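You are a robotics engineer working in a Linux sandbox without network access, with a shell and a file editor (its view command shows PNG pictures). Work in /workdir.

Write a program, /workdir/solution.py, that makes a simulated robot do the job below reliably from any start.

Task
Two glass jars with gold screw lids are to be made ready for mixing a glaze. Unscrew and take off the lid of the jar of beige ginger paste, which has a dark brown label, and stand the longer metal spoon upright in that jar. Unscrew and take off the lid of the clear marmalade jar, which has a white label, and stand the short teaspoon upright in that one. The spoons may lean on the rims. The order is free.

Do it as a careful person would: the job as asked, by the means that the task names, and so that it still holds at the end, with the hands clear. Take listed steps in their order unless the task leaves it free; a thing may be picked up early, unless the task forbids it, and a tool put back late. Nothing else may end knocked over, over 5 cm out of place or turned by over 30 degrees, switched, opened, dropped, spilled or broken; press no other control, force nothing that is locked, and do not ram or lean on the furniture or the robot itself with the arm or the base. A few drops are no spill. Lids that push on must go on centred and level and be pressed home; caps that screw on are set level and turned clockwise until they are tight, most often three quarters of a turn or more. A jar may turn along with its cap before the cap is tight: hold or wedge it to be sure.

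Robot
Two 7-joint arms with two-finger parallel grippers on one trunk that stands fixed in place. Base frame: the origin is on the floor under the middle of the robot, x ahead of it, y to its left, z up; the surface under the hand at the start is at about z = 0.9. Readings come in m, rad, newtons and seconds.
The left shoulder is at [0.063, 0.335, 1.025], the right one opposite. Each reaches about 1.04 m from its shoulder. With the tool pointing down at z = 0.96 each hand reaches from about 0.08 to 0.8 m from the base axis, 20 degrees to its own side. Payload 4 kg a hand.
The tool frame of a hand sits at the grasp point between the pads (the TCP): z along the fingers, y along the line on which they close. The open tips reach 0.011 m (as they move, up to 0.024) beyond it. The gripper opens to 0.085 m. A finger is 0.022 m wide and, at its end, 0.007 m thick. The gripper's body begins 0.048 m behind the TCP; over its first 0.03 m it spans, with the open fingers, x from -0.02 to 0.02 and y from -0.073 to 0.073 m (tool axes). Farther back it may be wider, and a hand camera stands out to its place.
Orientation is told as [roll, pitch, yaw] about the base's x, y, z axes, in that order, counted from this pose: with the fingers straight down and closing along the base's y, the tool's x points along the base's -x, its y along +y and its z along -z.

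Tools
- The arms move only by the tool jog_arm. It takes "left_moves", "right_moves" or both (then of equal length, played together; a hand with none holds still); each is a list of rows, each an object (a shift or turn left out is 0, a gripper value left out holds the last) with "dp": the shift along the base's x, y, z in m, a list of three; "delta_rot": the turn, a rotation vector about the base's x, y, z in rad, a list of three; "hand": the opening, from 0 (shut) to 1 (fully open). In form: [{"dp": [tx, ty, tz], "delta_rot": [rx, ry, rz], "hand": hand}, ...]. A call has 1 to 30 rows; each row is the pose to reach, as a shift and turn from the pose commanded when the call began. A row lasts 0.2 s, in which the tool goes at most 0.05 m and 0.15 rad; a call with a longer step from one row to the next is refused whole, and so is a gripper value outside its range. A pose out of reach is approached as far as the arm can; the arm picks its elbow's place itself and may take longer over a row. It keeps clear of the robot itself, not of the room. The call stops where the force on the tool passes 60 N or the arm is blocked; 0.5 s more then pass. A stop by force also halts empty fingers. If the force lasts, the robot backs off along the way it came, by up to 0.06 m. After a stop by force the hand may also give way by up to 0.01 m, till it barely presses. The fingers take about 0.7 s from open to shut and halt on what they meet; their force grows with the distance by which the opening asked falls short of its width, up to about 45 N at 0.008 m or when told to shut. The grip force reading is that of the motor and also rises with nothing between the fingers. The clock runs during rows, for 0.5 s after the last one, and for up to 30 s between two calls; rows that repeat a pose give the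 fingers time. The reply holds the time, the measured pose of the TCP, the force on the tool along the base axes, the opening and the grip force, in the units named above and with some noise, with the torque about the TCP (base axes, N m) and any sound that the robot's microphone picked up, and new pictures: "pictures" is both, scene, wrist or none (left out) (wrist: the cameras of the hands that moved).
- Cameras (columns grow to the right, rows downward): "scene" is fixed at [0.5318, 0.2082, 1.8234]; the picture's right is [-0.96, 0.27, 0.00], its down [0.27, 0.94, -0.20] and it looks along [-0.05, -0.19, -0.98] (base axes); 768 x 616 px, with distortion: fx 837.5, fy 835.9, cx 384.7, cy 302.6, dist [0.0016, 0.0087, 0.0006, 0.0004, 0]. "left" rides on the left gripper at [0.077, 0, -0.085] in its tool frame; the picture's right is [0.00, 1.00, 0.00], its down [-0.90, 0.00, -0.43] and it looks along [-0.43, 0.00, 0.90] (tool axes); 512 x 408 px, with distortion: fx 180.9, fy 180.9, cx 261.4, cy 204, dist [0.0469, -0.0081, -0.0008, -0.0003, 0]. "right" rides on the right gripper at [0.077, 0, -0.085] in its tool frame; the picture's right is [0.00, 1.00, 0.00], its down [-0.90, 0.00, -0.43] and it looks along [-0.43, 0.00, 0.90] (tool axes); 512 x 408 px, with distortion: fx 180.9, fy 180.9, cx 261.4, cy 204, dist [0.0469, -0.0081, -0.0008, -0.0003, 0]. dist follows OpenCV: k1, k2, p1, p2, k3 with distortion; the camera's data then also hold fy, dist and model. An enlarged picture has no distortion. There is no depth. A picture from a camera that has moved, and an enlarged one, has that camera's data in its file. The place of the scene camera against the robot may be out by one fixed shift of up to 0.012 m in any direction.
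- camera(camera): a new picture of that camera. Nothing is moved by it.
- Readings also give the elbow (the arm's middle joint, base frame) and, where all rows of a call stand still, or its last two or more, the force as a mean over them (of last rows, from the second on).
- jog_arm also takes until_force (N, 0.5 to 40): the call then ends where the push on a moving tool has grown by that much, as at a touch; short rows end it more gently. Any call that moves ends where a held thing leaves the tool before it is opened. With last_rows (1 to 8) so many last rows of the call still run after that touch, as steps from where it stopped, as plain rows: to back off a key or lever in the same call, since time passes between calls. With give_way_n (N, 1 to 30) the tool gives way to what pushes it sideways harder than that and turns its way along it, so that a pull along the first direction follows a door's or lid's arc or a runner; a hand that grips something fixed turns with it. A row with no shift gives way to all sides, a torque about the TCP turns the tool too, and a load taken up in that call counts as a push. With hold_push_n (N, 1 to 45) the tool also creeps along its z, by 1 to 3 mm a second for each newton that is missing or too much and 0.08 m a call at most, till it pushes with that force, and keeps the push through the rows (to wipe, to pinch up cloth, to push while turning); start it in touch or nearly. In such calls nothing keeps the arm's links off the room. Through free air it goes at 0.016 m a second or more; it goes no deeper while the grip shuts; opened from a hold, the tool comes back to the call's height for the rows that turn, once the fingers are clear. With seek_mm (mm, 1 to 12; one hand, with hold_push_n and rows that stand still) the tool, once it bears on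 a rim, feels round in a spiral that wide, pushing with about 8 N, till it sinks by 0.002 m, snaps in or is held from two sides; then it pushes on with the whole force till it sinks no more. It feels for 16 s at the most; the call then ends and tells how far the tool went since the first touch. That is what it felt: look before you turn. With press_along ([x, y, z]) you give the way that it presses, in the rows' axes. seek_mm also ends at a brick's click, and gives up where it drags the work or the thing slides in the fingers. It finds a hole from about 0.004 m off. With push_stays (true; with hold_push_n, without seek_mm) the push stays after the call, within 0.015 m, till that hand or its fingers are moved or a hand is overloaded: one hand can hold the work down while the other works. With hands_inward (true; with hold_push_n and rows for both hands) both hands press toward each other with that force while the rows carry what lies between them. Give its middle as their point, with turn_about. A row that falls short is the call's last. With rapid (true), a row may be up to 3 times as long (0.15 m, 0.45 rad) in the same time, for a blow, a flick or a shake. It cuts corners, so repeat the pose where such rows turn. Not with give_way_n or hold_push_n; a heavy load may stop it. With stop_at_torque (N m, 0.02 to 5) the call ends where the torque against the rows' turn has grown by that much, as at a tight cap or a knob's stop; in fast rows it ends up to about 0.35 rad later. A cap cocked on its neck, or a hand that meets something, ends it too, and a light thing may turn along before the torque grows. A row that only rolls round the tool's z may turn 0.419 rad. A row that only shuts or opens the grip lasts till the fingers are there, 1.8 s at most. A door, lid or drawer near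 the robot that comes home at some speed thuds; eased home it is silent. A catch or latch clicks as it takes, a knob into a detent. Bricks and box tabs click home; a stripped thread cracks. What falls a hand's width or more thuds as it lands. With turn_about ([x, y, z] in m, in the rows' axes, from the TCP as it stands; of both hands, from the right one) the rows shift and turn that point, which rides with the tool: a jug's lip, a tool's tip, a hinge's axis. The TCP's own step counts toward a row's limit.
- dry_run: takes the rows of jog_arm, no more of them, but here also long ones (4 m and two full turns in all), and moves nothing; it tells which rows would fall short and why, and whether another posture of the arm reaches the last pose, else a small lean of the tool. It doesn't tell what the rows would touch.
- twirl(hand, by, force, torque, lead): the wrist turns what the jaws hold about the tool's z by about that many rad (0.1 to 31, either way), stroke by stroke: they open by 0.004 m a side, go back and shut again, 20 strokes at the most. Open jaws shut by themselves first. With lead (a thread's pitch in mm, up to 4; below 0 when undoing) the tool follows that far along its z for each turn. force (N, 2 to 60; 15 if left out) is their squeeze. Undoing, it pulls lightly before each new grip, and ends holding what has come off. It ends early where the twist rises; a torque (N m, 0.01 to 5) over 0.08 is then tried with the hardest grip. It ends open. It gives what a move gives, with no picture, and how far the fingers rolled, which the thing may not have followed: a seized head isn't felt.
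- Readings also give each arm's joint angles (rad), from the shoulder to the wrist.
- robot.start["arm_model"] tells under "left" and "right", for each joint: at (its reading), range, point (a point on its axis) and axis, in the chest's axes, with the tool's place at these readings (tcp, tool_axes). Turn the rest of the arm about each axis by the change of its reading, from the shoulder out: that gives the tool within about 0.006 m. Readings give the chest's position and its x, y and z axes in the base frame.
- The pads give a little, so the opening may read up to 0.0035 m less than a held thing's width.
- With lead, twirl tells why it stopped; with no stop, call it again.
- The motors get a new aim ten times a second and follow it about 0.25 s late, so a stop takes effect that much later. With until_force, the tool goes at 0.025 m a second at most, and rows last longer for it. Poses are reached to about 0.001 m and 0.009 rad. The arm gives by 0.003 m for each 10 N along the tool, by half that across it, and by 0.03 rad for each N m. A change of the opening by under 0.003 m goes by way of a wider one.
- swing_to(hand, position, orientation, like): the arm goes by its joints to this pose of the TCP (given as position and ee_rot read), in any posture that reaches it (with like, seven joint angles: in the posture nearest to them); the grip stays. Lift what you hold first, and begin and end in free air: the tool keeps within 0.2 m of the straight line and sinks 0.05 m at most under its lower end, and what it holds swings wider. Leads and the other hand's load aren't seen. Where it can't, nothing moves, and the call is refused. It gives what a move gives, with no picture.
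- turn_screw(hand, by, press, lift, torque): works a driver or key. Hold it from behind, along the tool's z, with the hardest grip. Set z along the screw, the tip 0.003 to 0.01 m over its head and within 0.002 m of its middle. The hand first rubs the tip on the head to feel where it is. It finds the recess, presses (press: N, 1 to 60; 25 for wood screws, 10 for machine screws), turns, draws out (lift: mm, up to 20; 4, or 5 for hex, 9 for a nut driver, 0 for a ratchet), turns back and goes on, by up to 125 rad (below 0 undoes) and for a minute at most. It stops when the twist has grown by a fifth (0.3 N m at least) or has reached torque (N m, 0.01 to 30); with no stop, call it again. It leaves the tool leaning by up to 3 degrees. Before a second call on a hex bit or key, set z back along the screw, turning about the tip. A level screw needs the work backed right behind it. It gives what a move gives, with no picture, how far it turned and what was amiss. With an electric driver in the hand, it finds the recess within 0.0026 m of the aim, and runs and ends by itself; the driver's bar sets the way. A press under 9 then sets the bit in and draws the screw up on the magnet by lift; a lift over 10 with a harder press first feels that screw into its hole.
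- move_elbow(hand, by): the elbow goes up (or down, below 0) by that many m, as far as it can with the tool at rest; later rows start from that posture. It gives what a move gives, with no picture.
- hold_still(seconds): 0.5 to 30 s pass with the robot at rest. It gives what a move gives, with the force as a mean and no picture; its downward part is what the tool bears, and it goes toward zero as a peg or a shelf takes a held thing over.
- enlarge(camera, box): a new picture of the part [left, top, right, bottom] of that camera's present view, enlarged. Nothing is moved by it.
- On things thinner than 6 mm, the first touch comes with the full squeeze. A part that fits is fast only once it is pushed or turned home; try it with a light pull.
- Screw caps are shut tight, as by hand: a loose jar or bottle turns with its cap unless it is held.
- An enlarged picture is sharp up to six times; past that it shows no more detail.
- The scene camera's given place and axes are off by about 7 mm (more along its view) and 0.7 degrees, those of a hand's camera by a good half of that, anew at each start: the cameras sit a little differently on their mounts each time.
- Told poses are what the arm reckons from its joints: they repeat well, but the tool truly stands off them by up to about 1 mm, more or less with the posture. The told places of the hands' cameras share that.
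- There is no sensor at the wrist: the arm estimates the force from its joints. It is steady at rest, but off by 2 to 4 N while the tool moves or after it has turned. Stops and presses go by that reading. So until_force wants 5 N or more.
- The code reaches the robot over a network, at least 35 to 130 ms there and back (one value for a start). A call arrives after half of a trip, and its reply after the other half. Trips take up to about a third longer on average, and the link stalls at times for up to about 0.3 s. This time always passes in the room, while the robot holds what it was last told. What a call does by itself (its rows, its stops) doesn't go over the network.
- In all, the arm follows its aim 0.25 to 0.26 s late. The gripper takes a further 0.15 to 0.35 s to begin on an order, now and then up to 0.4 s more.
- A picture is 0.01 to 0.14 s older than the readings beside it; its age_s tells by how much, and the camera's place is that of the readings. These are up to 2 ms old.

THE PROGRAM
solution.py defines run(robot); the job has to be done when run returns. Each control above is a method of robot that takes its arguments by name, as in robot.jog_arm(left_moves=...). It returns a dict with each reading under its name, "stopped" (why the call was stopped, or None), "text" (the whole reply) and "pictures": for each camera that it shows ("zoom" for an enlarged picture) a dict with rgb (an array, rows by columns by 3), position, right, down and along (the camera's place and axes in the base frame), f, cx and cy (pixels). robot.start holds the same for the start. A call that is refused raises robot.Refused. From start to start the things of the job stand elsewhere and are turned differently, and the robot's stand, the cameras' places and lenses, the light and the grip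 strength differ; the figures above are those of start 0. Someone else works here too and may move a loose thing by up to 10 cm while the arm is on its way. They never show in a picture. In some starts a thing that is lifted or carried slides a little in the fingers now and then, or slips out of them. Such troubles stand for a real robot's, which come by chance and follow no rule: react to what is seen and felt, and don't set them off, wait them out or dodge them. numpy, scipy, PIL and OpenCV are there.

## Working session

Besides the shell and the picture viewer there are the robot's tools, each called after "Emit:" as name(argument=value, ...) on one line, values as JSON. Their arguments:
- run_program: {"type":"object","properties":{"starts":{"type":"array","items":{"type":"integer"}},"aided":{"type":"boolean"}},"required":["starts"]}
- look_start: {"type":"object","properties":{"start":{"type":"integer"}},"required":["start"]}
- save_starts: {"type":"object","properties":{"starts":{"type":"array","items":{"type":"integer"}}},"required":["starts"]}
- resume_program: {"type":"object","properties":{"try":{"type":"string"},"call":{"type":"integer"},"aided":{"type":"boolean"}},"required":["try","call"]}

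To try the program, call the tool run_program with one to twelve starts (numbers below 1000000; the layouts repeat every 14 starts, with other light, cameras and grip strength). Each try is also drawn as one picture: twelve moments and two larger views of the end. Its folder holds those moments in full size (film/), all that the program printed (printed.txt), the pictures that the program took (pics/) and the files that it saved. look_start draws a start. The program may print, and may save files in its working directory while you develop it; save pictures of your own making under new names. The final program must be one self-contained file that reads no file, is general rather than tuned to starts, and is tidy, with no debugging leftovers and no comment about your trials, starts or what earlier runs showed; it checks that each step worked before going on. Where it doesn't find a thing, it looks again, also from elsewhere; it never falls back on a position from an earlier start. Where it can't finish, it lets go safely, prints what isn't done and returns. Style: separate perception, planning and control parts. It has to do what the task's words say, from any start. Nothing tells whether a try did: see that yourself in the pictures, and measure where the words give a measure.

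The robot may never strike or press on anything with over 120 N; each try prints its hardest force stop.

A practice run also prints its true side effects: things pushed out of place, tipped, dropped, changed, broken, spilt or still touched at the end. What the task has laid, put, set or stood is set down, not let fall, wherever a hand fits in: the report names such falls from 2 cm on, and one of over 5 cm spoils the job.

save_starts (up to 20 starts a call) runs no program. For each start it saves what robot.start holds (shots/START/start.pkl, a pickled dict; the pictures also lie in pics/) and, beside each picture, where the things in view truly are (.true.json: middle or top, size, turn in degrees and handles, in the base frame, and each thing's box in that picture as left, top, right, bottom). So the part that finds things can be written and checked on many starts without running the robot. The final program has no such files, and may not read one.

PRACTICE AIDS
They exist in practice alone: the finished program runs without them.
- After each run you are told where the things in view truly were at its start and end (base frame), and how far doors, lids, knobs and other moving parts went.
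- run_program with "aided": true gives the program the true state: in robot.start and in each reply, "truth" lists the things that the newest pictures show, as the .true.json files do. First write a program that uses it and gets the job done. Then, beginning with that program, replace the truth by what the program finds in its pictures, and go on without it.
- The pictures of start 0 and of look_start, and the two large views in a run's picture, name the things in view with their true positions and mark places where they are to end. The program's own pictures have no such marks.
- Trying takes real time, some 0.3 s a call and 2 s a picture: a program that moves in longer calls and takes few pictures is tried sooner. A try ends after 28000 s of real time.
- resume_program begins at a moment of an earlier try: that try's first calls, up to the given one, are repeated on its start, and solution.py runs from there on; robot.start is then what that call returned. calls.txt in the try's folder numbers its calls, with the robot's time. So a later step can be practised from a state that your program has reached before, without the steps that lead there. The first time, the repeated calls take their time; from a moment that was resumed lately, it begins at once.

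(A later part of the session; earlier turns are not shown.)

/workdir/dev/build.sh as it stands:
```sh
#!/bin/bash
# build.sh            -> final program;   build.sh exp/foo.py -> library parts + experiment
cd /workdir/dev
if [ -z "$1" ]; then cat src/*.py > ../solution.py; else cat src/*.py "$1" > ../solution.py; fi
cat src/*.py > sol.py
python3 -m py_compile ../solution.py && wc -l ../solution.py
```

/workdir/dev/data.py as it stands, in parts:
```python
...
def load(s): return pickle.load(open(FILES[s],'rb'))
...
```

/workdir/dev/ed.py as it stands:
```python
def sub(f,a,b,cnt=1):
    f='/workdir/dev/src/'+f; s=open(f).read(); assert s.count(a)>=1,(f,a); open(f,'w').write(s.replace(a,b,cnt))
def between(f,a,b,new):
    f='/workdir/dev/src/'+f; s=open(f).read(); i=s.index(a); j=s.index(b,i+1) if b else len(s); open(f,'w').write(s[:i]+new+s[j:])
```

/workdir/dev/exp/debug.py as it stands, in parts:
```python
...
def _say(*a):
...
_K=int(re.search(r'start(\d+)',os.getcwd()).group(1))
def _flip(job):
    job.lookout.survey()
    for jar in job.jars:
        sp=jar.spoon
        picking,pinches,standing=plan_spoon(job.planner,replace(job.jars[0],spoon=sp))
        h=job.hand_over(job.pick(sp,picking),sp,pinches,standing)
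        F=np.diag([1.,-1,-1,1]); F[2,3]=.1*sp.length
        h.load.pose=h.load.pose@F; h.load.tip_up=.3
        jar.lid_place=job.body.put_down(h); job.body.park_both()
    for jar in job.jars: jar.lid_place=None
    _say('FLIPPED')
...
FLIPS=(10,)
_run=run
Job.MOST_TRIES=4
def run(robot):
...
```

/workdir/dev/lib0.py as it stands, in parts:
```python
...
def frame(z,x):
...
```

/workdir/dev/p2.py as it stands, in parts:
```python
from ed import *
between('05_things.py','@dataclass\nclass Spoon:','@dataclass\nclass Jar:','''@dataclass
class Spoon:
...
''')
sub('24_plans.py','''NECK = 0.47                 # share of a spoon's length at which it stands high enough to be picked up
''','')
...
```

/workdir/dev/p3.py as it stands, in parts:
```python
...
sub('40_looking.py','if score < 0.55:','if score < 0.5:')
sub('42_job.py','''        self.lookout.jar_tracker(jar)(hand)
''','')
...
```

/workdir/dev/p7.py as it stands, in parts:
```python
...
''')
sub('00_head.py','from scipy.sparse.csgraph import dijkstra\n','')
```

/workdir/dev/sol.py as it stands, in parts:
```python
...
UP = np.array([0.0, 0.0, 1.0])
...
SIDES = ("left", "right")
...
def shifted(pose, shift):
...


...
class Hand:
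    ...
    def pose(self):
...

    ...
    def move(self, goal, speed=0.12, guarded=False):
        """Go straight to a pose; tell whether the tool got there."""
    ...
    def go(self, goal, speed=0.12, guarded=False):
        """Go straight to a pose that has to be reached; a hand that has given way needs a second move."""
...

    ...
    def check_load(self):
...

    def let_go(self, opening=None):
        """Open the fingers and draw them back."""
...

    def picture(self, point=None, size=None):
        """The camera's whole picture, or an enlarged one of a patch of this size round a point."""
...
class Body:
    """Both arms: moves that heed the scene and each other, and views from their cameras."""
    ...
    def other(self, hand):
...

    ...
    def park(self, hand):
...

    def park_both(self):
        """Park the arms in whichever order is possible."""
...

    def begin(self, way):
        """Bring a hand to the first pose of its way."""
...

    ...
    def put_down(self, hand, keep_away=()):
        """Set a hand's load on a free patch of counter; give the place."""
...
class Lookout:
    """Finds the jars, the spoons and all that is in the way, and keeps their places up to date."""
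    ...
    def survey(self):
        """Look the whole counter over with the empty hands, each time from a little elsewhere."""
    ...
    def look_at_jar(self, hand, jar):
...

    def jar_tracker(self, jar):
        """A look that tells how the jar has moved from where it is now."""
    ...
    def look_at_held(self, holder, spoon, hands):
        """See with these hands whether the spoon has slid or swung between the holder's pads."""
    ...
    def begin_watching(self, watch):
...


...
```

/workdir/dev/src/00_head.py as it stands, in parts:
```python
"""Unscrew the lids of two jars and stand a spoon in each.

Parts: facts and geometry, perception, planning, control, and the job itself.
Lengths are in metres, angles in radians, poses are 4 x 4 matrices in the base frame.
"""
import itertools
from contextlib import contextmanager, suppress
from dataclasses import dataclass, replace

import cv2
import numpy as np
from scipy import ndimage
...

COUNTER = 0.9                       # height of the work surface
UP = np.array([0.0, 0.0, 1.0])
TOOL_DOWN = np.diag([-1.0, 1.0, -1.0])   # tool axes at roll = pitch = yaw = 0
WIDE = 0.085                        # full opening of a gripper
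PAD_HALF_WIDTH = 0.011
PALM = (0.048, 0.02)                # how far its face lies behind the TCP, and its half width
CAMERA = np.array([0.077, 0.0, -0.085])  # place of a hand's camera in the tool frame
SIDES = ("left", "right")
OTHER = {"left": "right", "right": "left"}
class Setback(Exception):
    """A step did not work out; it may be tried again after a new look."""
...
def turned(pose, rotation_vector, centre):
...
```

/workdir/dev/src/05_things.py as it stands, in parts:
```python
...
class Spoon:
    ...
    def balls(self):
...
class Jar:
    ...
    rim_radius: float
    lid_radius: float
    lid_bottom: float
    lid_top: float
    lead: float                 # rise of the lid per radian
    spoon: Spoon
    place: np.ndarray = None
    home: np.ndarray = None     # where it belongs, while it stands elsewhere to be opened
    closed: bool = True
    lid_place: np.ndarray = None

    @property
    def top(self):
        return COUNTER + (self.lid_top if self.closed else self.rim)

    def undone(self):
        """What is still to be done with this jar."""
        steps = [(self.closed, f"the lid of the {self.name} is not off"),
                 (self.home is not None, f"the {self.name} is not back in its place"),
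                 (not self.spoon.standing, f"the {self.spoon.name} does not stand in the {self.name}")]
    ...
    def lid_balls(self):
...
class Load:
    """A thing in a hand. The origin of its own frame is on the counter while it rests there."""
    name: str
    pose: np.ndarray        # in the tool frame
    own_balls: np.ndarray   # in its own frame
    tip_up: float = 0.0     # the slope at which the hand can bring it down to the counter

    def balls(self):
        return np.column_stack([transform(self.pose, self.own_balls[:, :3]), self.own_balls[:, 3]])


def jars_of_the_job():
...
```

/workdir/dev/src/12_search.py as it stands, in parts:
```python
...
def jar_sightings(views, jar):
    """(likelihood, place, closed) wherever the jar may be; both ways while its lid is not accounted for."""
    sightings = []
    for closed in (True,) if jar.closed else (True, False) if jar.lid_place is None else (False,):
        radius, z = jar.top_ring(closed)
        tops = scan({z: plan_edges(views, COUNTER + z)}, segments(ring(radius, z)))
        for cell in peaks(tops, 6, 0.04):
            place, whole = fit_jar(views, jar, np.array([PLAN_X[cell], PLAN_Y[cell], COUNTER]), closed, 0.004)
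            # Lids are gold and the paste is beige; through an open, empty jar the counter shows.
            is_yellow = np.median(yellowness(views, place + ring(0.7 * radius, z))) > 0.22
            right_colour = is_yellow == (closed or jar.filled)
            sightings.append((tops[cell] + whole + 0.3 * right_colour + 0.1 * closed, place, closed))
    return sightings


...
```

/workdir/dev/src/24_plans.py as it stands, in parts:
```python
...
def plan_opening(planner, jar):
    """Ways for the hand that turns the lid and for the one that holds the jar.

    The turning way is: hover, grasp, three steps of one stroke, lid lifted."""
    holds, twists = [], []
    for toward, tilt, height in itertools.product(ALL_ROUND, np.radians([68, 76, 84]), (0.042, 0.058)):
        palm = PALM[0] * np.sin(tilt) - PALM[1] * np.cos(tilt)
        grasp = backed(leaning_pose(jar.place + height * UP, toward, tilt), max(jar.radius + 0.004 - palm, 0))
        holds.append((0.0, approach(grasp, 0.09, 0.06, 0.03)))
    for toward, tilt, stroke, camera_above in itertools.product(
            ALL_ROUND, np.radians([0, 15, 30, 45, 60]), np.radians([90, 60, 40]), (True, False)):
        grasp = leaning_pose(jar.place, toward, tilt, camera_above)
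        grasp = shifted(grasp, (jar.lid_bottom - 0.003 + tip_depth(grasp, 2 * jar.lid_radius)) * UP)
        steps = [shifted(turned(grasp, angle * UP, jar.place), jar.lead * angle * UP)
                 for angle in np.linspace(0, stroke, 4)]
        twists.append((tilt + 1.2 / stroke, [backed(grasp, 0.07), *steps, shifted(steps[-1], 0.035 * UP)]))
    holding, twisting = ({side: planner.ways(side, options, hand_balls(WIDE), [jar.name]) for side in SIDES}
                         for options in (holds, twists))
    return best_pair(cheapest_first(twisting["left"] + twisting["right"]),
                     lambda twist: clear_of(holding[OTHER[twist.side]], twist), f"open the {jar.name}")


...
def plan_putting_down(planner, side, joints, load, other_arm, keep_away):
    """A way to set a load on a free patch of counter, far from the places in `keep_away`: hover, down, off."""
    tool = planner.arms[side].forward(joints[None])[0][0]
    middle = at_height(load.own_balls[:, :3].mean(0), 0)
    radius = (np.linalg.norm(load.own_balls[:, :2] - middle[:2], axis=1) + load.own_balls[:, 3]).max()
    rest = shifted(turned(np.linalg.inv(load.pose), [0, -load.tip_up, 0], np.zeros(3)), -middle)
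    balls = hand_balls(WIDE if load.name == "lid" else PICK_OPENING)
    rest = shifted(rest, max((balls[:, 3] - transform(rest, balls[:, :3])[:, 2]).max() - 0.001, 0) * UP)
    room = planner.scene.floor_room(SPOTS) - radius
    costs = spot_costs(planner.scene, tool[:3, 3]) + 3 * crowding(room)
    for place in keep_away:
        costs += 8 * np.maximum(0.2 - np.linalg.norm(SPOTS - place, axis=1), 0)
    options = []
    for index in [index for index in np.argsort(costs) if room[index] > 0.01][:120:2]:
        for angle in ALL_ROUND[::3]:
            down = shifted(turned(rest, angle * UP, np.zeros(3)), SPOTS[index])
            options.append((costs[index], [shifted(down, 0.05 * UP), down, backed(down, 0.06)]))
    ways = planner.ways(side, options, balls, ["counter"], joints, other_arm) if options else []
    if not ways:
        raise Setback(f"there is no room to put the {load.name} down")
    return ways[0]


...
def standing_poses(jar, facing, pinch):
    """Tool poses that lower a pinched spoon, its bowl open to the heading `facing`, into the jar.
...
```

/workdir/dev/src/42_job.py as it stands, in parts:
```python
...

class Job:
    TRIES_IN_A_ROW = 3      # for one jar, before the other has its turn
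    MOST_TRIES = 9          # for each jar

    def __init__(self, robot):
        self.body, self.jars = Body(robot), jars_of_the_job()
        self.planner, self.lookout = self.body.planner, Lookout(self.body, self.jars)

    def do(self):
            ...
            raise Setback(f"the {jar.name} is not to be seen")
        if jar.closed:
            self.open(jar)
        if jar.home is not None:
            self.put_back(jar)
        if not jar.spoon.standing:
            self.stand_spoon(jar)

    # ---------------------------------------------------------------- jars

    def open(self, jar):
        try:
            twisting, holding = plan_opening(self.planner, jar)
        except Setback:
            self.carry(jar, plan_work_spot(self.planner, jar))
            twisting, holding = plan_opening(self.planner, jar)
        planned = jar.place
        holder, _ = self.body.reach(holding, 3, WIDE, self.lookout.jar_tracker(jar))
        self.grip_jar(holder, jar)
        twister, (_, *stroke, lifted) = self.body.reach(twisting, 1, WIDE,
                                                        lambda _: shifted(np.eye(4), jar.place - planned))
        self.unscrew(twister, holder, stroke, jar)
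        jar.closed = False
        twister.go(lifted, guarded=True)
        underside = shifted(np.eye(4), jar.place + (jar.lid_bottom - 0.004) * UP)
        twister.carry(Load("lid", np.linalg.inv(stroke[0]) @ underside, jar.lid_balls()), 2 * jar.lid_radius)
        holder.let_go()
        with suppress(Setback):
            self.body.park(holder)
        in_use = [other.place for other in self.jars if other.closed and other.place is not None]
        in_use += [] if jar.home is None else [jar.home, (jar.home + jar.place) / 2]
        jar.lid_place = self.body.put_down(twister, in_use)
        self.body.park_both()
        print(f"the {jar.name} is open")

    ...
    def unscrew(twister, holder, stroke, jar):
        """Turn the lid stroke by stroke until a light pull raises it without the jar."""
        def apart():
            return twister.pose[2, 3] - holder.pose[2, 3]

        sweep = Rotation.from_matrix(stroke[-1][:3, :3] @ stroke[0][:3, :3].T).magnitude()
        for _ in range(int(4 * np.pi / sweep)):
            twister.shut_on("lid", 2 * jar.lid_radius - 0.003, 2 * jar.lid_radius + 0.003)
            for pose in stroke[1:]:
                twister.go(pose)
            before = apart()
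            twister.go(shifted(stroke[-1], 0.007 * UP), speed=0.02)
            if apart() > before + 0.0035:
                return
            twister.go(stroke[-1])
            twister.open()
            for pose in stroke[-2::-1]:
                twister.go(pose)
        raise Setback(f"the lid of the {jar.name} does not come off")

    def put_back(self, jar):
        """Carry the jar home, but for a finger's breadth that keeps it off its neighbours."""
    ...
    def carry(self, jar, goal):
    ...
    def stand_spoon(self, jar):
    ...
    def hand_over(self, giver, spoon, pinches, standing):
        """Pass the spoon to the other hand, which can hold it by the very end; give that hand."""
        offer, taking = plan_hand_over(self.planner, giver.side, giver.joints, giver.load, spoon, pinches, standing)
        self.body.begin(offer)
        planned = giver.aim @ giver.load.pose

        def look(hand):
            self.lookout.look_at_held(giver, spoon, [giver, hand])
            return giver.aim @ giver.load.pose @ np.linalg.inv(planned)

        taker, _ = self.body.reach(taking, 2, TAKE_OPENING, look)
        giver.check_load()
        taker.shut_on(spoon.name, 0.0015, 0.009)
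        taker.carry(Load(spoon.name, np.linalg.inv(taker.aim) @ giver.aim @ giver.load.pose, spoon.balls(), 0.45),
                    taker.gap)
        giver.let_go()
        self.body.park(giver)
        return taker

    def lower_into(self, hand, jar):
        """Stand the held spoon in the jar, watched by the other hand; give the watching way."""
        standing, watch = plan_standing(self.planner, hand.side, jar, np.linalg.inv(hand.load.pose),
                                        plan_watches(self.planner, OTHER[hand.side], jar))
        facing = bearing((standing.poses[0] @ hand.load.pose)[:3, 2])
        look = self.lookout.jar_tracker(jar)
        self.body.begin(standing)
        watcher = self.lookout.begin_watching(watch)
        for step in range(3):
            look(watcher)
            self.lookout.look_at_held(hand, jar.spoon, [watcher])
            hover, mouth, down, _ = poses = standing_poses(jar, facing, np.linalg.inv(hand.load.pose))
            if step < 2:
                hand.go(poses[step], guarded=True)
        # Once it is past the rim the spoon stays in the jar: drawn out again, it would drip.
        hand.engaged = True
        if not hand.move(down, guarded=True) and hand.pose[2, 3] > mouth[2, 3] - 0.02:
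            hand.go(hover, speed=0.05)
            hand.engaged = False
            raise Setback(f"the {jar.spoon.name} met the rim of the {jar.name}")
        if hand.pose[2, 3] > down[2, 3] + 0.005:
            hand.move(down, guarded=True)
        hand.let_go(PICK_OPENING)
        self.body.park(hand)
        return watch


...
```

```bash
cd /workdir && sed -n 1,200p runs/021_start3/log.txt | cut -c1-170 | head -90; sed -n 112,126p runs/021_start3/calls.txt | cut -c1-260
```

```text
19s #5 > survey rss 95
86s #67 find marm closed 26 1.80 err [ 0.5 -0.2]
86s #67 find ging closed 26 1.53 err [1.7 1.3]
123s #73 spoon long^ lying 2  score 0.69 turn 0.3 err [ 0. -2. -0.] -> [ 0. -1. -0.]
123s #73 spoon longv lying 2  score 0.49 turn 7.4 err [ 0. -2. -0.] -> [-4. -1. -0.]
138s #80 spoon teas^ lying 2  score 0.72 turn 0.9 err [-1. -0. -0.] -> [ 1. -0. -0.]
138s #80 spoon teasv lying 2  score 0.56 turn 4.0 err [-1. -0. -0.] -> [-4.  1. -0.]
143s #82 > open 
143s #82 > begin left [ 0.374 -0.138  0.967] dir 60 tilt 84 cost 2.0
156s #86 jar marm closed 1 score 0.89 shift [2.3 3.2] err [2.8 3.1]
158s #88 jar marm closed 1 score 0.90 shift [-0.4 -0.6] err [2.4 2.5]
160s #90 jar marm closed 1 score 0.93 shift [-0.3 -0.3] err [2.  2.2]
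164s #92 shut left 0.0708 F [-0.6  1.2  0.2]
164s #92 > begin right [ 0.33  -0.215  1.077] dir 0 tilt 0 cost 1.3
172s #96 shut right 0.0612 F [ 0.3 -4.1  0. ]
188s #106 shut right 0.0604 F [-0.2 -3.5  1.2]
203s #116 shut right 0.0608 F [ 0.4 -3.7  3.6]
212s #121 STOP right jog_arm stopped in row 2 (right hand): the force on the tool changed by as much as was asked; the 
212s #121 SETBACK the right hand fell short: stopped in row 2 (right hand): the force on the tool changed by as much as was asked; the commanded pose now lies on the row'
212s #121 > clear_hands 
234s #128 > survey rss 533
299s #190 find marm closed 26 1.75 err [-0.6 -1.6]
299s #190 find ging closed 26 1.50 err [1.9 1.7]
337s #196 spoon long^ lying 2  score 0.71 turn 0.8 err [ 0. -2. -0.] -> [-0. -2. -0.]
337s #196 spoon longv lying 2  score 0.48 turn 9.9 err [ 0. -2. -0.] -> [-2.  1. -0.]
354s #203 spoon teas^ lying 2  score 0.70 turn 0.8 err [-1. -0. -0.] -> [ 1. -0. -0.]
354s #203 spoon teasv lying 2  score 0.55 turn 4.1 err [-1. -0. -0.] -> [-4.  1. -0.]
359s #205 > open 
359s #205 > begin left [ 0.375 -0.139  0.967] dir 60 tilt 84 cost 2.0
371s #209 jar marm closed 1 score 0.57 shift [-0.1 -5.2] err [-0.7 -6.8]
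373s #211 jar marm closed 1 score 0.70 shift [1.1 3.1] err [ 0.4 -3.7]
375s #213 jar marm closed 1 score 0.66 shift [1.3 5.8] err [1.7 2.1]
379s #215 shut left 0.0712 F [-0.3  0.4 -0.3]
379s #215 > begin right [ 0.33  -0.217  1.077] dir -180 tilt 0 cost 1.3
388s #219 shut right 0.0604 F [ 1.1 -4.   3.1]
409s #228 > put_down 
409s #228 > begin right [ 0.42  -0.09   0.969] dir -180 tilt 0 cost 1.4
427s #237 > pick 
432s #238 > begin left [ 0.566 -0.004  1.016] dir -180 tilt 0 cost 0.5
438s #243 spoon teas^ lying 1  score 0.69 turn 0.6 err [ 1. -0. -0.] -> [ 1. -1. -0.]
440s #245 spoon teas^ lying 1  score 0.68 turn 0.0 err [ 1. -1. -0.] -> [ 1. -0. -0.]
442s #247 spoon teas^ lying 1  score 0.71 turn 0.2 err [ 1. -0. -0.] -> [ 1. -0. -0.]
446s #249 shut left 0.0064 F [-0.9  0.6 -0.2]
447s #250 > hand_over 
447s #250 > begin left [0.56  0.024 1.015] dir 90 tilt 70 cost 1.8
459s #255 > begin right [ 0.533 -0.044  1.13 ] dir -137 tilt 28 cost 0.7
462s #259 spoon teas^ held 2 unmoved 0.44 score 0.44 turn 0.1 err [-0.  1.  1.] -> [-1.  1.  2.]
465s #262 spoon teas^ held 2 unmoved 0.42 score 0.42 turn 0.5 err [-0.  1.  0.] -> [-0.  1.  0.]
470s #264 shut right 0.0036 F [-1.   3.5  1.2]
480s #268 > lower_into 
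480s #268 > begin right [ 0.33  -0.219  1.165] dir 180 tilt 20 cost 0.6
486s #271 > begin left [ 0.419 -0.063  1.029] dir 60 tilt 65 cost 1.7
495s #275 jar marm open 1 score 0.84 shift [ 0.7 -0.3] err [3.1 3. ]
495s #276 spoon teas^ held 1 unmoved 0.17 score 0.75 turn 4.6 err [ 2. -3.  2.] -> [1. 3. 2.]
496s #278 jar marm open 1 score 0.83 shift [ 0.1 -0.2] err [3.2 2.8]
496s #279 spoon teas^ held 1 unmoved 0.71 score 0.71 turn 0.4 err [1. 4. 3.] -> [-0.  4.  3.]
498s #281 jar marm open 1 score 0.80 shift [0.  0.1] err [3.2 2.9]
498s #282 spoon teas^ held 1 unmoved 0.70 score 0.70 turn 0.6 err [1. 3. 2.] -> [3. 3. 2.]
511s #286 > begin left [ 0.419 -0.063  1.029] dir 60 tilt 65 cost 1.7
526s #300 handle True 25486 ([0.332, -0.23, 0.973], 81, [0.902, 1.043])
526s #300 > open 
526s #300 SETBACK there is no room to open the ginger paste jar
526s #300 > carry 
540s #301 > begin right [ 0.673 -0.114  1.064] dir -150 tilt 22 cost 0.8
546s #305 jar ging closed 1 score 1.20 shift [-1.3 -0.8] err [0.6 0.9]
548s #307 jar ging closed 1 score 1.17 shift [-0.3  0.8] err [0.3 1.7]
552s #309 shut right 0.0736 F [-0.2  0.8 -1. ]
568s #315 jar ging closed 1 score 1.20 shift [1.7 2.2] err [0.6 1.5]
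572s #316 > begin left [0.542 0.08  0.98 ] dir 90 tilt 76 cost 1.5
583s #320 jar ging closed 1 score 0.82 shift [0.5 2.8] err [1.1 4.3]
585s #322 jar ging closed 1 score 0.79 shift [0.7 0.7] err [1.7 5. ]
587s #324 jar ging closed 1 score 0.74 shift [-0.7 -1.2] err [1.  3.7]
591s #326 shut left 0.074 F [-0.1 -0.2 -0.6]
591s #326 > begin right [ 0.542 -0.007  1.1  ] dir -180 tilt 0 cost 1.8
602s #331 shut right 0.0688 F [ 0.8 -1.9  0.4]
618s #341 shut right 0.0688 F [ 1.5 -0.6  3. ]
639s #350 > put_down 
639s #350 > begin right [0.46  0.11  0.967] dir -180 tilt 0 cost 1.4
659s #360 > carry 
659s #360 > begin right [ 0.519 -0.018  1.064] dir -150 tilt 22 cost 0.8
663s #363 jar ging open 1 score 1.17 shift [ 0.6 -2.7] err [0.3 1. ]
666s #365 jar ging open 1 score 1.11 shift [-2.7 -2.2] err [-2.4 -1.2]
670s #367 shut right 0.074 F [ 0.3 -0.2 -1.1]
685s #373 jar ging open 1 score 1.17 shift [3.  2.4] err [0.6 0.4]
689s #375 > pick 
692s #376 > begin left [0.69  0.132 1.017] dir 171 tilt 12 cost 1.8
702s #381 spoon long^ lying 1  score 0.77 turn 0.0 err [-0. -2. -0.] -> [ 2.  0. -0.]
705s #383 spoon long^ lying 1  score 0.74 turn 0.1 err [ 2.  0. -0.] -> [ 1.  0. -0.]
707s #385 spoon long^ lying 1  score 0.77 turn 0.1 err [ 1.  0. -0.] -> [ 1.  1. -0.]
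711s #387 shut left 0.0072 F [ 0.1 -0.8 -0.3]
112 196.1 s jog_arm
113 197.7 s jog_arm
114 199.4 s jog_arm
115 201.1 s jog_arm
116 203.0 s jog_arm
117 204.7 s jog_arm
118 206.3 s jog_arm
119 208.0 s jog_arm
120 210.2 s jog_arm
121 211.6 s jog_arm
122 212.9 s jog_arm
123 216.2 s jog_arm
124 217.4 s jog_arm
125 220.7 s jog_arm
126 225.2 s swing_to
```

```bash
cd /workdir && grep -h "lying 2" runs/021_*/log.txt runs/018_*/log.txt | cut -c1-130 | awk '{print}' | sort -k4,4 -k8,8n | head -150
```

```text
846s #472 spoon long^ lying 2  score 0.21 turn 6.5 err [ 324. -227.   -0.] -> [ 290. -260.   -0.]
863s #487 spoon long^ lying 2  score 0.22 turn 1.0 err [ 320. -261.   -0.] -> [ 327. -256.   -0.]
852s #477 spoon long^ lying 2  score 0.30 turn 7.9 err [-175.  140.   -0.] -> [-183.  124.   -0.]
857s #482 spoon long^ lying 2  score 0.31 turn 1.1 err [-150.   47.   -0.] -> [-162.   37.   -0.]
392s #223 spoon long^ lying 2  score 0.57 turn 1.3 err [ 6.  1. -1.] -> [ 7.  3. -1.]
837s #465 spoon long^ lying 2  score 0.60 turn 0.7 err [ 3.  3. -0.] -> [-1.  0. -0.]
107s #69 spoon long^ lying 2  score 0.66 turn 0.1 err [-2.  2. -0.] -> [ 0.  4. -0.]
112s #71 spoon long^ lying 2  score 0.66 turn 1.2 err [-3. -0. -0.] -> [ 2.  2. -0.]
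560s #329 spoon long^ lying 2  score 0.67 turn 0.0 err [-2.  2. -0.] -> [ 0.  4. -0.]
383s #223 spoon long^ lying 2  score 0.68 turn 1.0 err [ 0.  2. -0.] -> [-0.  2. -0.]
123s #73 spoon long^ lying 2  score 0.69 turn 0.3 err [ 0. -2. -0.] -> [ 0. -1. -0.]
123s #72 spoon long^ lying 2  score 0.70 turn 0.9 err [ 0.  2. -0.] -> [-0.  2. -0.]
337s #196 spoon long^ lying 2  score 0.71 turn 0.8 err [ 0. -2. -0.] -> [-0. -2. -0.]
386s #232 spoon long^ lying 2  score 0.72 turn 1.9 err [-1.  1. -0.] -> [ 1.  2. -0.]
112s #70 spoon long^ lying 2  score 0.74 turn 2.2 err [ 3. -0. -0.] -> [ 2. -0. -0.]
114s #71 spoon long^ lying 2  score 0.75 turn 2.4 err [ 1. -2. -0.] -> [-1.  0. -0.]
110s #67 spoon long^ lying 2  score 0.76 turn 2.5 err [ 1.  1. -0.] -> [ 4. -0. -0.]
356s #217 spoon long^ lying 2  score 0.76 turn 2.4 err [ 1. -2. -0.] -> [-1. -0. -0.]
852s #477 spoon longv lying 2  score 0.21 turn 11.0 err [-175.  140.   -0.] -> [-152.  185.   -0.]
863s #487 spoon longv lying 2  score 0.22 turn 0.8 err [ 320. -261.   -0.] -> [ 316. -264.   -0.]
846s #472 spoon longv lying 2  score 0.23 turn 4.3 err [ 324. -227.   -0.] -> [ 309. -244.   -0.]
857s #482 spoon longv lying 2  score 0.31 turn 8.2 err [-150.   47.   -0.] -> [-155.   59.   -0.]
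123s #72 spoon longv lying 2  score 0.46 turn 1.5 err [ 0.  2. -0.] -> [-2.  2. -0.]
383s #223 spoon longv lying 2  score 0.46 turn 0.4 err [ 0.  2. -0.] -> [-5.  2. -0.]
337s #196 spoon longv lying 2  score 0.48 turn 9.9 err [ 0. -2. -0.] -> [-2.  1. -0.]
123s #73 spoon longv lying 2  score 0.49 turn 7.4 err [ 0. -2. -0.] -> [-4. -1. -0.]
110s #67 spoon longv lying 2  score 0.51 turn 5.7 err [ 1.  1. -0.] -> [-3.  0. -0.]
112s #71 spoon longv lying 2  score 0.51 turn 1.9 err [-3. -0. -0.] -> [-2.  2. -0.]
107s #69 spoon longv lying 2  score 0.52 turn 0.7 err [-2.  2. -0.] -> [-5. -0. -0.]
112s #70 spoon longv lying 2  score 0.52 turn 0.2 err [ 3. -0. -0.] -> [-0.  2. -0.]
560s #329 spoon longv lying 2  score 0.52 turn 2.8 err [-2.  2. -0.] -> [-5.  4. -0.]
837s #465 spoon longv lying 2  score 0.53 turn 3.7 err [ 3.  3. -0.] -> [ 4.  1. -0.]
386s #232 spoon longv lying 2  score 0.54 turn 1.7 err [-1.  1. -0.] -> [-4. -0. -0.]
114s #71 spoon longv lying 2  score 0.57 turn 0.6 err [ 1. -2. -0.] -> [-3. -3. -0.]
356s #217 spoon longv lying 2  score 0.58 turn 1.8 err [ 1. -2. -0.] -> [-5.  0. -0.]
392s #223 spoon longv lying 2  score 0.87 turn 5.1 err [ 6.  1. -1.] -> [-0.  2. -1.]
138s #91 spoon teas^ lying 2  score 0.14 turn 15.2 err [482. 235.  -0.] -> [540.  96.  -0.]
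398s #230 spoon teas^ lying 2  score 0.31 turn 6.8 err [-695.  133.   -0.] -> [-662.  208.   -0.]
129s #81 spoon teas^ lying 2  score 0.38 turn 9.6 err [585.  52.  -0.] -> [595. -48.  -0.]
134s #86 spoon teas^ lying 2  score 0.38 turn 8.6 err [-624.  -94.   -0.] -> [-637.   -5.   -0.]
138s #79 spoon teas^ lying 2  score 0.38 turn 18.2 err [-751.  -67.   -0.] -> [-744.  156.   -0.]
404s #239 spoon teas^ lying 2  score 0.57 turn 0.5 err [ 5.  1. -1.] -> [ 2. -6. -1.]
122s #76 spoon teas^ lying 2  score 0.59 turn 3.0 err [ 1.  1. -0.] -> [ 0.  1. -0.]
401s #228 spoon teas^ lying 2  score 0.62 turn 6.4 err [ 4.  1. -1.] -> [ 4.  1. -1.]
126s #74 spoon teas^ lying 2  score 0.70 turn 0.2 err [-1. -2. -0.] -> [-0. -1. -0.]
354s #203 spoon teas^ lying 2  score 0.70 turn 0.8 err [-1. -0. -0.] -> [ 1. -0. -0.]
138s #80 spoon teas^ lying 2  score 0.72 turn 0.9 err [-1. -0. -0.] -> [ 1. -0. -0.]
128s #77 spoon teas^ lying 2  score 0.73 turn 0.1 err [ 1. -1. -0.] -> [ 1. -1. -0.]
365s #222 spoon teas^ lying 2  score 0.75 turn 1.4 err [-1. -2. -0.] -> [-1. -1. -0.]
123s #76 spoon teas^ lying 2  score 0.78 turn 2.8 err [-3. -2. -0.] -> [-1. -1. -0.]
145s #85 spoon teas^ lying 2  score 0.80 turn 0.2 err [ 2. -2. -0.] -> [ 3. -0. -0.]
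407s #237 spoon teas^ lying 2  score 0.81 turn 0.6 err [ 3.  1. -0.] -> [-1. -0. -0.]
121s #76 spoon teas^ lying 2  score 0.83 turn 0.3 err [-3. -3. -0.] -> [ 1.  2. -0.]
138s #91 spoon teasv lying 2  score 0.15 turn 1.7 err [482. 235.  -0.] -> [502. 223.  -0.]
138s #79 spoon teasv lying 2  score 0.29 turn 15.6 err [-751.  -67.   -0.] -> [-776.  119.   -0.]
129s #81 spoon teasv lying 2  score 0.36 turn 8.9 err [585.  52.  -0.] -> [604. -40.  -0.]
134s #86 spoon teasv lying 2  score 0.41 turn 7.4 err [-624.  -94.   -0.] -> [-643.  -18.   -0.]
122s #76 spoon teasv lying 2  score 0.44 turn 13.0 err [ 1.  1. -0.] -> [  0. -13.  -0.]
398s #230 spoon teasv lying 2  score 0.45 turn 12.8 err [-695.  133.   -0.] -> [-655.  274.   -0.]
126s #74 spoon teasv lying 2  score 0.53 turn 0.3 err [-1. -2. -0.] -> [-5.  1. -0.]
128s #77 spoon teasv lying 2  score 0.55 turn 0.6 err [ 1. -1. -0.] -> [ 0.  0. -0.]
354s #203 spoon teasv lying 2  score 0.55 turn 4.1 err [-1. -0. -0.] -> [-4.  1. -0.]
138s #80 spoon teasv lying 2  score 0.56 turn 4.0 err [-1. -0. -0.] -> [-4.  1. -0.]
365s #222 spoon teasv lying 2  score 0.56 turn 9.2 err [-1. -2. -0.] -> [-1. -3. -0.]
123s #76 spoon teasv lying 2  score 0.58 turn 4.7 err [-3. -2. -0.] -> [-5. -1. -0.]
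407s #237 spoon teasv lying 2  score 0.60 turn 4.1 err [ 3.  1. -0.] -> [ 1.  1. -0.]
145s #85 spoon teasv lying 2  score 0.63 turn 0.0 err [ 2. -2. -0.] -> [ 1. -2. -0.]
121s #76 spoon teasv lying 2  score 0.68 turn 0.6 err [-3. -3. -0.] -> [-1.  0. -0.]
404s #239 spoon teasv lying 2  score 0.70 turn 3.4 err [ 5.  1. -1.] -> [-0. -4. -1.]
401s #228 spoon teasv lying 2  score 0.84 turn 1.8 err [ 4.  1. -1.] -> [ 1.  1. -1.]
```

```bash
cd /workdir && cat dev/exp/r15.py | head -40; ls runs/021_start3; ls dev/exp; pgrep -af "mem.log" | head
```

```text
def run(robot):
    robot.start['pictures']={s:robot.camera(camera=s)['pictures'][s] for s in SIDES}
    body=Body(robot); L,R=body.hands['left'],body.hands['right']
    r=L.readings
    np.set_printoptions(precision=3,suppress=True,linewidth=200)
    L0=L.pose
    def st(tag,goal):
        print(tag,round(r['time'],1),'miss',((R.pose-goal)[:3,3]*1000).round(1),Rotation.from_matrix(R.pose[:3,:3]@goal[:3,:3].T).as_rotvec().round(3),'F',r['right_ft_force'],r['right_torque'],r['right_finger_gap'],'L',((L.pose-L0)[:3,3]*1000).round(1),r['left_ft_force'],(r.get('stopped') or '')[:20])
    tr=robot.camera(camera='scene')['truth']
    place=at_height([t['centre'] for t in tr if t['name']=='orange marmalade jar'][0],.9)+[.0053,.0038,0]
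    g=R.aim.copy(); print(place,g[:3,3])
    stroke=[shifted(turned(g,a*UP,place),0.0008*a*UP) for a in np.radians([0,30,60,90])]
    for k in range(1):
        R.shut(); st('shut',g)
        for p in stroke[1:]:
            ok=R.move(p); st(f'turn {ok}',p)
        R._call('hold_still',seconds=1); st('still',p)
        R.move(shifted(stroke[-1],0.007*UP),speed=.02); st('pull',p)
        R.move(stroke[-1]); st('down',p); R._set_fingers(WIDE); st('open',p)
        R._call('hold_still',seconds=1); st('still',p)
        for p in stroke[-2::-1]:
            ok=R.move(p); st(f'back {ok}',p)
            if not ok: print(r['text'])
calls.txt
film
film.png
log.pks
log.txt
pics
printed.txt
solution.py
collect.py
debug.py
flip.py
handover.py
r12.py
r15.py
r18.py
slip.py
```

```bash
cd /workdir && cat > dev/exp/r22.py <<'EOF'

def run(robot):
    robot.start['pictures']={s:robot.camera(camera=s)['pictures'][s] for s in SIDES}
    body=Body(robot); L,R=body.hands['left'],body.hands['right']
    r=L.readings
    np.set_printoptions(precision=3,suppress=True,linewidth=200)
    L0=L.pose; R0=R.pose
    def st(tag):
        t={t['name']:t for t in r.get('truth',[])}
        print(tag,round(r['time'],1),'R',((R.pose-R0)[:3,3]*1000).round(1),'F',r['right_ft_force'],r['right_torque'],r['right_finger_gap'],'L',((L.pose-L0)[:3,3]*1000).round(1),r['left_ft_force'],(r.get('stopped') or '')[:20],[(k[:12],v['centre']) for k,v in t.items() if 'marmalade' in k])
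    R.picture(); st('start')
    for k in range(1,8):
        R.move(shifted(R0,0.0035*k*UP),speed=.02); R.picture(); st(f'pull {3.5*k}')
EOF
dev/build.sh exp/r22.py
```

```text
1766 ../solution.py
```

Emit:
resume_program(try="021_start3", call=119, aided=true)

```text
start 3: the program ran to its end; ended at 218 s after 17 calls; force stops 0; side effects: jam jar is still touched; jam jar/cap is still touched; picture: runs/022_start3/film.png
truly, at the start (base frame, m): ginger paste jar middle [0.694, -0.103, 0.962], turned -70.0 degrees; spoon middle [0.712, 0.122, 0.909], turned 81.0 degrees; ginger jar top [0.694, -0.103, 0.905], turned -70.0 degrees; orange marmalade jar middle [0.329, -0.215, 0.951], turned 83.0 degrees; teaspoon middle [0.563, -0.004, 0.907], turned -16.0 degrees; jam jar top [0.329, -0.215, 0.904], turned 83.0 degrees; batter tub lid middle [0.473, -0.385, 1.105], turned -90.0 degrees; lid middle [0.329, -0.215, 0.999], turned 83.0 degrees; batter tub middle [0.473, -0.385, 1.003], turned -90.0 degrees; yellow citrus reamer middle [0.574, -0.187, 1.03], turned -90.0 degrees; juicer cup middle [0.566, -0.186, 0.961], turned -90.0 degrees; gold jar lid middle [0.694, -0.103, 1.022], turned -70.0 degrees; steel milk jug middle [0.669, -0.236, 0.947], turned -150.0 degrees; hand soap pump middle [0.725, -0.036, 1.091], slid to -0.0 (shut 0.0, open 0.012); spare tub lid middle [0.627, -0.559, 1.107], turned -90.0 degrees; spare tub middle [0.627, -0.562, 1.004], turned -90.0 degrees
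truly, at the end (base frame, m): ginger paste jar middle [0.694, -0.103, 0.962], turned -70.0 degrees; spoon middle [0.712, 0.122, 0.909], turned 81.0 degrees; orange marmalade jar middle [0.329, -0.215, 0.952], turned 83.0 degrees; teaspoon middle [0.563, -0.004, 0.907], turned -16.0 degrees; lid middle [0.33, -0.215, 1.02], turned -7.0 degrees; batter tub middle [0.473, -0.385, 1.003], turned -90.0 degrees; batter tub lid middle [0.473, -0.385, 1.105], turned -90.0 degrees; juicer cup middle [0.566, -0.186, 0.961], turned -90.0 degrees; yellow citrus reamer middle [0.574, -0.187, 1.03], turned -90.0 degrees; steel milk jug middle [0.669, -0.236, 0.947], turned -150.0 degrees; gold jar lid middle [0.694, -0.103, 1.022], turned -70.0 degrees; hand soap pump middle [0.725, -0.036, 1.091], slid to -0.0 (shut 0.0, open 0.012); hand soap bottle middle [0.733, -0.04, 0.986], turned -65.0 degrees
truly, parts that move: hand soap pump slides from 0 (shut) to 12 (open) mm: -0 at the start, -0 to -0 on the way, -0 at the end; left lid clip turns from 0 (shut) to 110 (open) degrees: 0 at the start, 0 to 0 on the way, 0 at the end; front lid clip turns from 0 (shut) to 110 (open) degrees: 0 at the start, 0 to 0 on the way, 0 at the end; right wall cupboard door turns from 0 (shut) to 108 (open) degrees: 0 at the start, 0 to 0 on the way, 0 at the end
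start 208.0 R [0. 0. 0.] F [-3.2, -2.5, 3.7] [0.15, -0.04, -0.36] 0.0608 L [0. 0. 0.] [2.3, 0.3, 0.4]  [('orange marma', [0.33, -0.215, 0.952])]
pull 3.5 209.4 R [-0.2 -0.1  0.7] F [-1.6, -2.2, -3.1] [0.25, -0.02, -0.37] 0.0608 L [-0.3  0.   0.9] [2.2, 1.1, 1.2]  [('orange marma', [0.33, -0.215, 0.952])]
pull 7.0 211.5 R [ 0.4 -0.3  5.9] F [-3.0, -2.2, -0.7] [0.08, 0.08, -0.28] 0.0612 L [0.1 0.  0.3] [4.1, 0.1, 1.0]  [('orange marma', [0.33, -0.215, 0.952])]
pull 10.5 212.5 R [ 0.1 -0.4  7.4] F [-2.7, -1.7, -5.1] [0.05, -0.02, -0.33] 0.0612 L [-0.3 -0.1  1.5] [3.6, 0.5, 2.7]  [('orange marma', [0.33, -0.215, 0.953])]
pull 14.0 213.6 R [-0.2 -0.8  9.7] F [-1.6, -1.6, -8.9] [0.0, 0.08, -0.27] 0.0612 L [-0.4 -0.5  3.9] [2.5, -0.1, 6.1]  [('orange marma', [0.33, -0.215, 0.955])]
pull 17.5 214.6 R [-0.3 -1.1 12.2] F [-1.2, -1.3, -13.1] [0.02, 0.12, -0.35] 0.0612 L [-0.7 -0.9  6.2] [2.9, 0.5, 9.1]  [('orange marma', [0.329, -0.216, 0.958])]
pull 21.0 215.6 R [-0.1 -0.9 14.3] F [-2.1, -2.3, -16.7] [-0.1, -0.08, -0.33] 0.0612 L [-0.6 -0.9  8.4] [2.8, 1.4, 14.4]  [('orange marma', [0.33, -0.216, 0.96])]
pull 24.5 217.4 R [ 0.   0.  23.1] F [0.3, -1.3, -0.5] [0.21, 0.06, -0.12] 0.0612 L [-1.3 -0.7  0.1] [-0.1, -0.5, 0.0]  [('orange marma', [0.329, -0.215, 0.952])]
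```

```bash
cd /workdir; for d in runs/015_* runs/018_* runs/021_*; do echo "== $d"; grep -h "setback" $d/printed.txt | cut -c1-130; done
```

```text
== runs/015_start0
setback: the teaspoon is not to be seen where it lay
== runs/015_start1
setback: the right hand fell short: out of reach
setback: the right hand fell short: out of reach
setback: the teaspoon is not to be seen where it lay
== runs/018_start10
== runs/018_start11
setback: the teaspoon slipped out of the left hand
setback: the teaspoon slipped out of the left hand
setback: the teaspoon slipped out of the left hand
setback: the long spoon slipped out of the left hand
== runs/018_start2
setback: there is no free route for the right arm
setback: the ginger paste jar is not to be seen where it was
setback: the ginger paste jar is not to be seen where it was
setback: the ginger paste jar is not to be seen where it was
setback: the ginger paste jar is not to be seen where it was
== runs/018_start5
setback: the long spoon is not to be seen where it lay
== runs/018_start6
setback: the ginger paste jar is not to be seen where it was
setback: the ginger paste jar is not to be seen where it was
setback: the ginger paste jar is not to be seen where it was
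setback: the ginger paste jar is not to be seen where it was
== runs/018_start7
setback: the ginger paste jar is not to be seen where it was
setback: the ginger paste jar is not to be seen where it was
setback: the ginger paste jar is not to be seen where it was
setback: the ginger paste jar is not to be seen where it was
setback: the ginger paste jar is not to be seen where it was
== runs/021_start10
== runs/021_start12
setback: the lid slipped out of the right hand
== runs/021_start13
setback: the right hand fell short: stopped in row 1 (left hand): the held thing left the tool; the commanded pose is now the meas
== runs/021_start3
setback: the right hand fell short: stopped in row 2 (right hand): the force on the tool changed by as much as was asked; the comm
setback: the long spoon slipped out of the left hand
== runs/021_start4
== runs/021_start8
setback: the teaspoon is not to be seen where it lay
== runs/021_start9
setback: the teaspoon slipped out of the left hand
```

```bash
cd /workdir/dev && cp -r src src_before_tidy && python3 - <<'EOF'
from ed import sub, between

# ---- head
between('00_head.py','"""Unscrew the lids','import itertools','''"""Unscrew the lids of two jars and stand a spoon in each.

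The hands' cameras first map the counter. Then, jar by jar, one hand holds the jar while the other
unscrews the lid and sets it down; a jar that stands too cramped for that is fetched and put back.
Its spoon is picked up by the neck, passed to the other hand, which pinches the handle's end, and
lowered into the jar. After a setback the hands let go, all is looked at anew, and the step is repeated.

Parts: facts and geometry, perception, planning, control, and the job itself.
Lengths are in metres, angles in radians, poses are 4 x 4 matrices in the base frame.
"""
''')
between('00_head.py','COUNTER = 0.9 ','SIDES =','''COUNTER = 0.9                               # height of the work surface
UP = np.array([0.0, 0.0, 1.0])
TOOL_DOWN = np.diag([-1.0, 1.0, -1.0])      # tool axes at roll = pitch = yaw = 0
WIDE = 0.085                                # full opening of a gripper
PAD_HALF_WIDTH = 0.011
PALM_DEPTH, PALM_HALF_WIDTH = 0.048, 0.02   # its face lies that far behind the TCP
CAMERA = np.array([0.077, 0.0, -0.085])     # place of a hand's camera in the tool frame
''')
sub('24_plans.py','PALM[0] * np.sin(tilt) - PALM[1] * np.cos(tilt)','PALM_DEPTH * np.sin(tilt) - PALM_HALF_WIDTH * np.cos(tilt)')

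# ---- things
sub('05_things.py','''    closed: bool = True
    lid_place: np.ndarray = None
''','''    closed: bool = True
    lid_in_doubt: bool = False  # from the first turn of the lid until it is set down
    lid_place: np.ndarray = None
''')
sub('05_things.py','''    tip_up: float = 0.0     # the slope at which the hand can bring it down to the counter
''','''    pinched: bool = False   # a spoon, held flat by the end of its handle
''')
sub('12_search.py','''    for closed in (True,) if jar.closed else (True, False) if jar.lid_place is None else (False,):
''','''    for closed in (True, False) if jar.lid_in_doubt else (jar.closed,):
''')
sub('12_search.py','wherever the jar may be; both ways while its lid is not accounted for.','wherever the jar may be.')
sub('24_plans.py','''    rest = shifted(turned(np.linalg.inv(load.pose), [0, -load.tip_up, 0], np.zeros(3)), -middle)
''','''    slope = 0.45 if load.pinched else 0.0       # a pinched spoon comes down bowl first
    rest = shifted(turned(np.linalg.inv(load.pose), [0, -slope, 0], np.zeros(3)), -middle)
''')

# ---- job
between('42_job.py','class Job:','    # ---------------------------------------------------------------- jars','''MISHAPS = (Setback, ValueError, cv2.error)      # the last two come from a picture that shows nothing usable


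class Job:
    ROUNDS = 3
    TRIES_IN_A_ROW = 3      # for one jar, before the other has its turn

    def __init__(self, robot):
        self.body, self.jars = Body(robot), jars_of_the_job()
        self.planner, self.lookout = self.body.planner, Lookout(self.body, self.jars)
        self._up_to_date = False

    def do(self):
        """Work until both jars are ready or the tries are used up; give what is not done."""
        for turn, jar, attempt in itertools.product(range(self.ROUNDS), self.jars, range(self.TRIES_IN_A_ROW)):
            if jar.undone():
                self.planner.variety = 0.5 * max(turn * self.TRIES_IN_A_ROW + attempt - 1, 0)
                self.try_to_prepare(jar, again=attempt > 0)
        for _ in range(self.TRIES_IN_A_ROW):
            with suppress(*MISHAPS):
                self.clear_hands()
                break
        return [step for jar in self.jars for step in jar.undone()]

    def try_to_prepare(self, jar, again):
        try:
            if not self._up_to_date:
                self.clear_hands(keep_pinched=again)
                self.lookout.survey()
                self._up_to_date = True
            self.prepare(jar)
        except MISHAPS as mishap:
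            print(f"setback: {mishap}")
            self._up_to_date = False

    def prepare(self, jar):
        if jar.place is None:
            raise Setback(f"the {jar.name} is not to be seen")
        if jar.closed:
            self.clear_hands()
            self.open(jar)
        if jar.home is not None:
            self.put_back(jar)
        if not jar.spoon.standing:
            self.stand_spoon(jar)

    def clear_hands(self, keep_pinched=False):
        """Let go of everything gently and park; a spoon that is ready to be stood may stay held."""
        hands = self.body.hands.values()
        for hand in hands:
            with suppress(Setback):
                hand.check_load()
            with suppress(Setback):
                if hand.engaged and not hand.load:
                    hand.let_go()
                elif not hand.load:
                    hand.open()
        for hand in hands:
            if hand.load and not (keep_pinched and hand.load.pinched):
                with suppress(Setback):
                    self.body.park(self.body.other(hand))
                self.body.put_down(hand)
        self.body.park_both()

''')
between('42_job.py','        self.unscrew(twister, holder, stroke, jar)','        holder.let_go()','''        jar.lid_in_doubt = True
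        self.unscrew(twister, holder, stroke, jar)
        jar.closed = False
        underside = shifted(np.eye(4), jar.place + (jar.lid_bottom - 0.004) * UP)
        twister.carry(Load("lid", np.linalg.inv(stroke[0]) @ underside, jar.lid_balls()), 2 * jar.lid_radius)
        twister.go(lifted)
''')
sub('42_job.py','''        jar.lid_place = self.body.put_down(twister, in_use)
''','''        jar.lid_place, jar.lid_in_doubt = self.body.put_down(twister, in_use), False
''')
between('42_job.py','        def apart():','        sweep =','''        def rises_alone(height):
            before = twister.pose[2, 3] - holder.pose[2, 3]
            twister.go(shifted(stroke[-1], height * UP), speed=0.02)
            return twister.pose[2, 3] - holder.pose[2, 3] > before + 0.0035

''')
between('42_job.py','            before = apart()','                return\n','''            if all(rises_alone(height) for height in (0.007, 0.014, 0.021)):
''')
sub('42_job.py','''        taker.carry(Load(spoon.name, np.linalg.inv(taker.aim) @ giver.aim @ giver.load.pose, spoon.balls(), 0.45),
                    taker.gap)
''','''        in_hand = np.linalg.inv(taker.aim) @ giver.aim @ giver.load.pose
        taker.carry(Load(spoon.name, in_hand, spoon.balls(), pinched=True), taker.gap)
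''')
between('42_job.py','        look = self.lookout.jar_tracker(jar)\n        self.body.begin(standing)','        # Once it is past','''        look_at_jar = self.lookout.jar_tracker(jar)
        self.body.begin(standing)
        watcher = self.lookout.begin_watching(watch)

        def poses_as_seen():
            look_at_jar(watcher)
            self.lookout.look_at_held(hand, jar.spoon, [watcher])
            return standing_poses(jar, facing, np.linalg.inv(hand.load.pose))

        for step in range(2):
            hand.go(poses_as_seen()[step], guarded=True)
        hover, mouth, down, _ = poses_as_seen()
''')
EOF
sed -n 60,125p src/42_job.py; awk 'length>120{print FILENAME": "FNR": "length}' src/*.py; awk 'length>110' src/*.py | wc -l
```

```text
                elif not hand.load:
                    hand.open()
        for hand in hands:
            if hand.load and not (keep_pinched and hand.load.pinched):
                with suppress(Setback):
                    self.body.park(self.body.other(hand))
                self.body.put_down(hand)
        self.body.park_both()

    # ---------------------------------------------------------------- jars

    def open(self, jar):
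        try:
            twisting, holding = plan_opening(self.planner, jar)
        except Setback:
            self.carry(jar, plan_work_spot(self.planner, jar))
            twisting, holding = plan_opening(self.planner, jar)
        planned = jar.place
        holder, _ = self.body.reach(holding, 3, WIDE, self.lookout.jar_tracker(jar))
        self.grip_jar(holder, jar)
        twister, (_, *stroke, lifted) = self.body.reach(twisting, 1, WIDE,
                                                        lambda _: shifted(np.eye(4), jar.place - planned))
        jar.lid_in_doubt = True
        self.unscrew(twister, holder, stroke, jar)
        jar.closed = False
        underside = shifted(np.eye(4), jar.place + (jar.lid_bottom - 0.004) * UP)
        twister.carry(Load("lid", np.linalg.inv(stroke[0]) @ underside, jar.lid_balls()), 2 * jar.lid_radius)
        twister.go(lifted)
        holder.let_go()
        with suppress(Setback):
            self.body.park(holder)
        in_use = [other.place for other in self.jars if other.closed and other.place is not None]
        in_use += [] if jar.home is None else [jar.home, (jar.home + jar.place) / 2]
        jar.lid_place, jar.lid_in_doubt = self.body.put_down(twister, in_use), False
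        self.body.park_both()
        print(f"the {jar.name} is open")

    @staticmethod
    def grip_jar(hand, jar):
        """Shut a hand on the jar's body, which draws the jar to the middle between the pads."""
        hand.shut_on(jar.name, 2 * jar.radius - 0.007, 2 * jar.radius + 0.003)
        across = hand.pose[:3, 1] * (1, 1, 0)
        jar.place = jar.place - across * ((jar.place - hand.pose[:3, 3]) @ across)

    @staticmethod
    def unscrew(twister, holder, stroke, jar):
        """Turn the lid stroke by stroke until a light pull raises it without the jar."""
        def rises_alone(height):
            before = twister.pose[2, 3] - holder.pose[2, 3]
            twister.go(shifted(stroke[-1], height * UP), speed=0.02)
            return twister.pose[2, 3] - holder.pose[2, 3] > before + 0.0035

        sweep = Rotation.from_matrix(stroke[-1][:3, :3] @ stroke[0][:3, :3].T).magnitude()
        for _ in range(int(4 * np.pi / sweep)):
            twister.shut_on("lid", 2 * jar.lid_radius - 0.003, 2 * jar.lid_radius + 0.003)
            for pose in stroke[1:]:
                twister.go(pose)
            if all(rises_alone(height) for height in (0.007, 0.014, 0.021)):
                return
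            twister.go(stroke[-1])
            twister.open()
            for pose in stroke[-2::-1]:
                twister.go(pose)
        raise Setback(f"the lid of the {jar.name} does not come off")

    def put_back(self, jar):
22
```

```bash
cd /workdir/dev && python3 - <<'EOF'
s=open('exp/debug.py').read()
i=s.index('def _flip(job):'); j=s.index('_run=run')
s=s[:i]+'''_ONCE=set()
def _inject(name,starts,shift):
    f=getattr(Job,name)
    def g(self,*a):
        jar=a[-1]
        if _K in starts and (name,jar.name) not in _ONCE:
            _ONCE.add((name,jar.name)); jar.place=jar.place+shift; _say('INJECT',name)
        return f(self,*a)
    setattr(Job,name,g)
_inject('open',(28,),np.array([-.02,.05,0]))
_inject('lower_into',(33,),np.array([-.03,.04,0]))
'''+s[j:]
s=s.replace("Job.MOST_TRIES=4","Job.ROUNDS=2")
open('exp/debug.py','w').write(s)
EOF
./build.sh exp/debug.py && python3 t_plan.py 0 2 2>&1 | tail -8
```

```text
1871 ../solution.py
    D,pl,J=setup(s); print(s,'cupboard',pl.scene.cupboard); play(pl,J)
           ~~~~~^^^
  File "/workdir/dev/t_plan.py", line 9, in setup
    D=load(s); cloud,border,jars=pickle.load(open(f'found{s}.pkl','rb'))
  File "/workdir/dev/data.py", line 5, in load
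    def load(s): return pickle.load(open(FILES[s],'rb'))
                                         ~~~~~^^^
KeyError: 0
```

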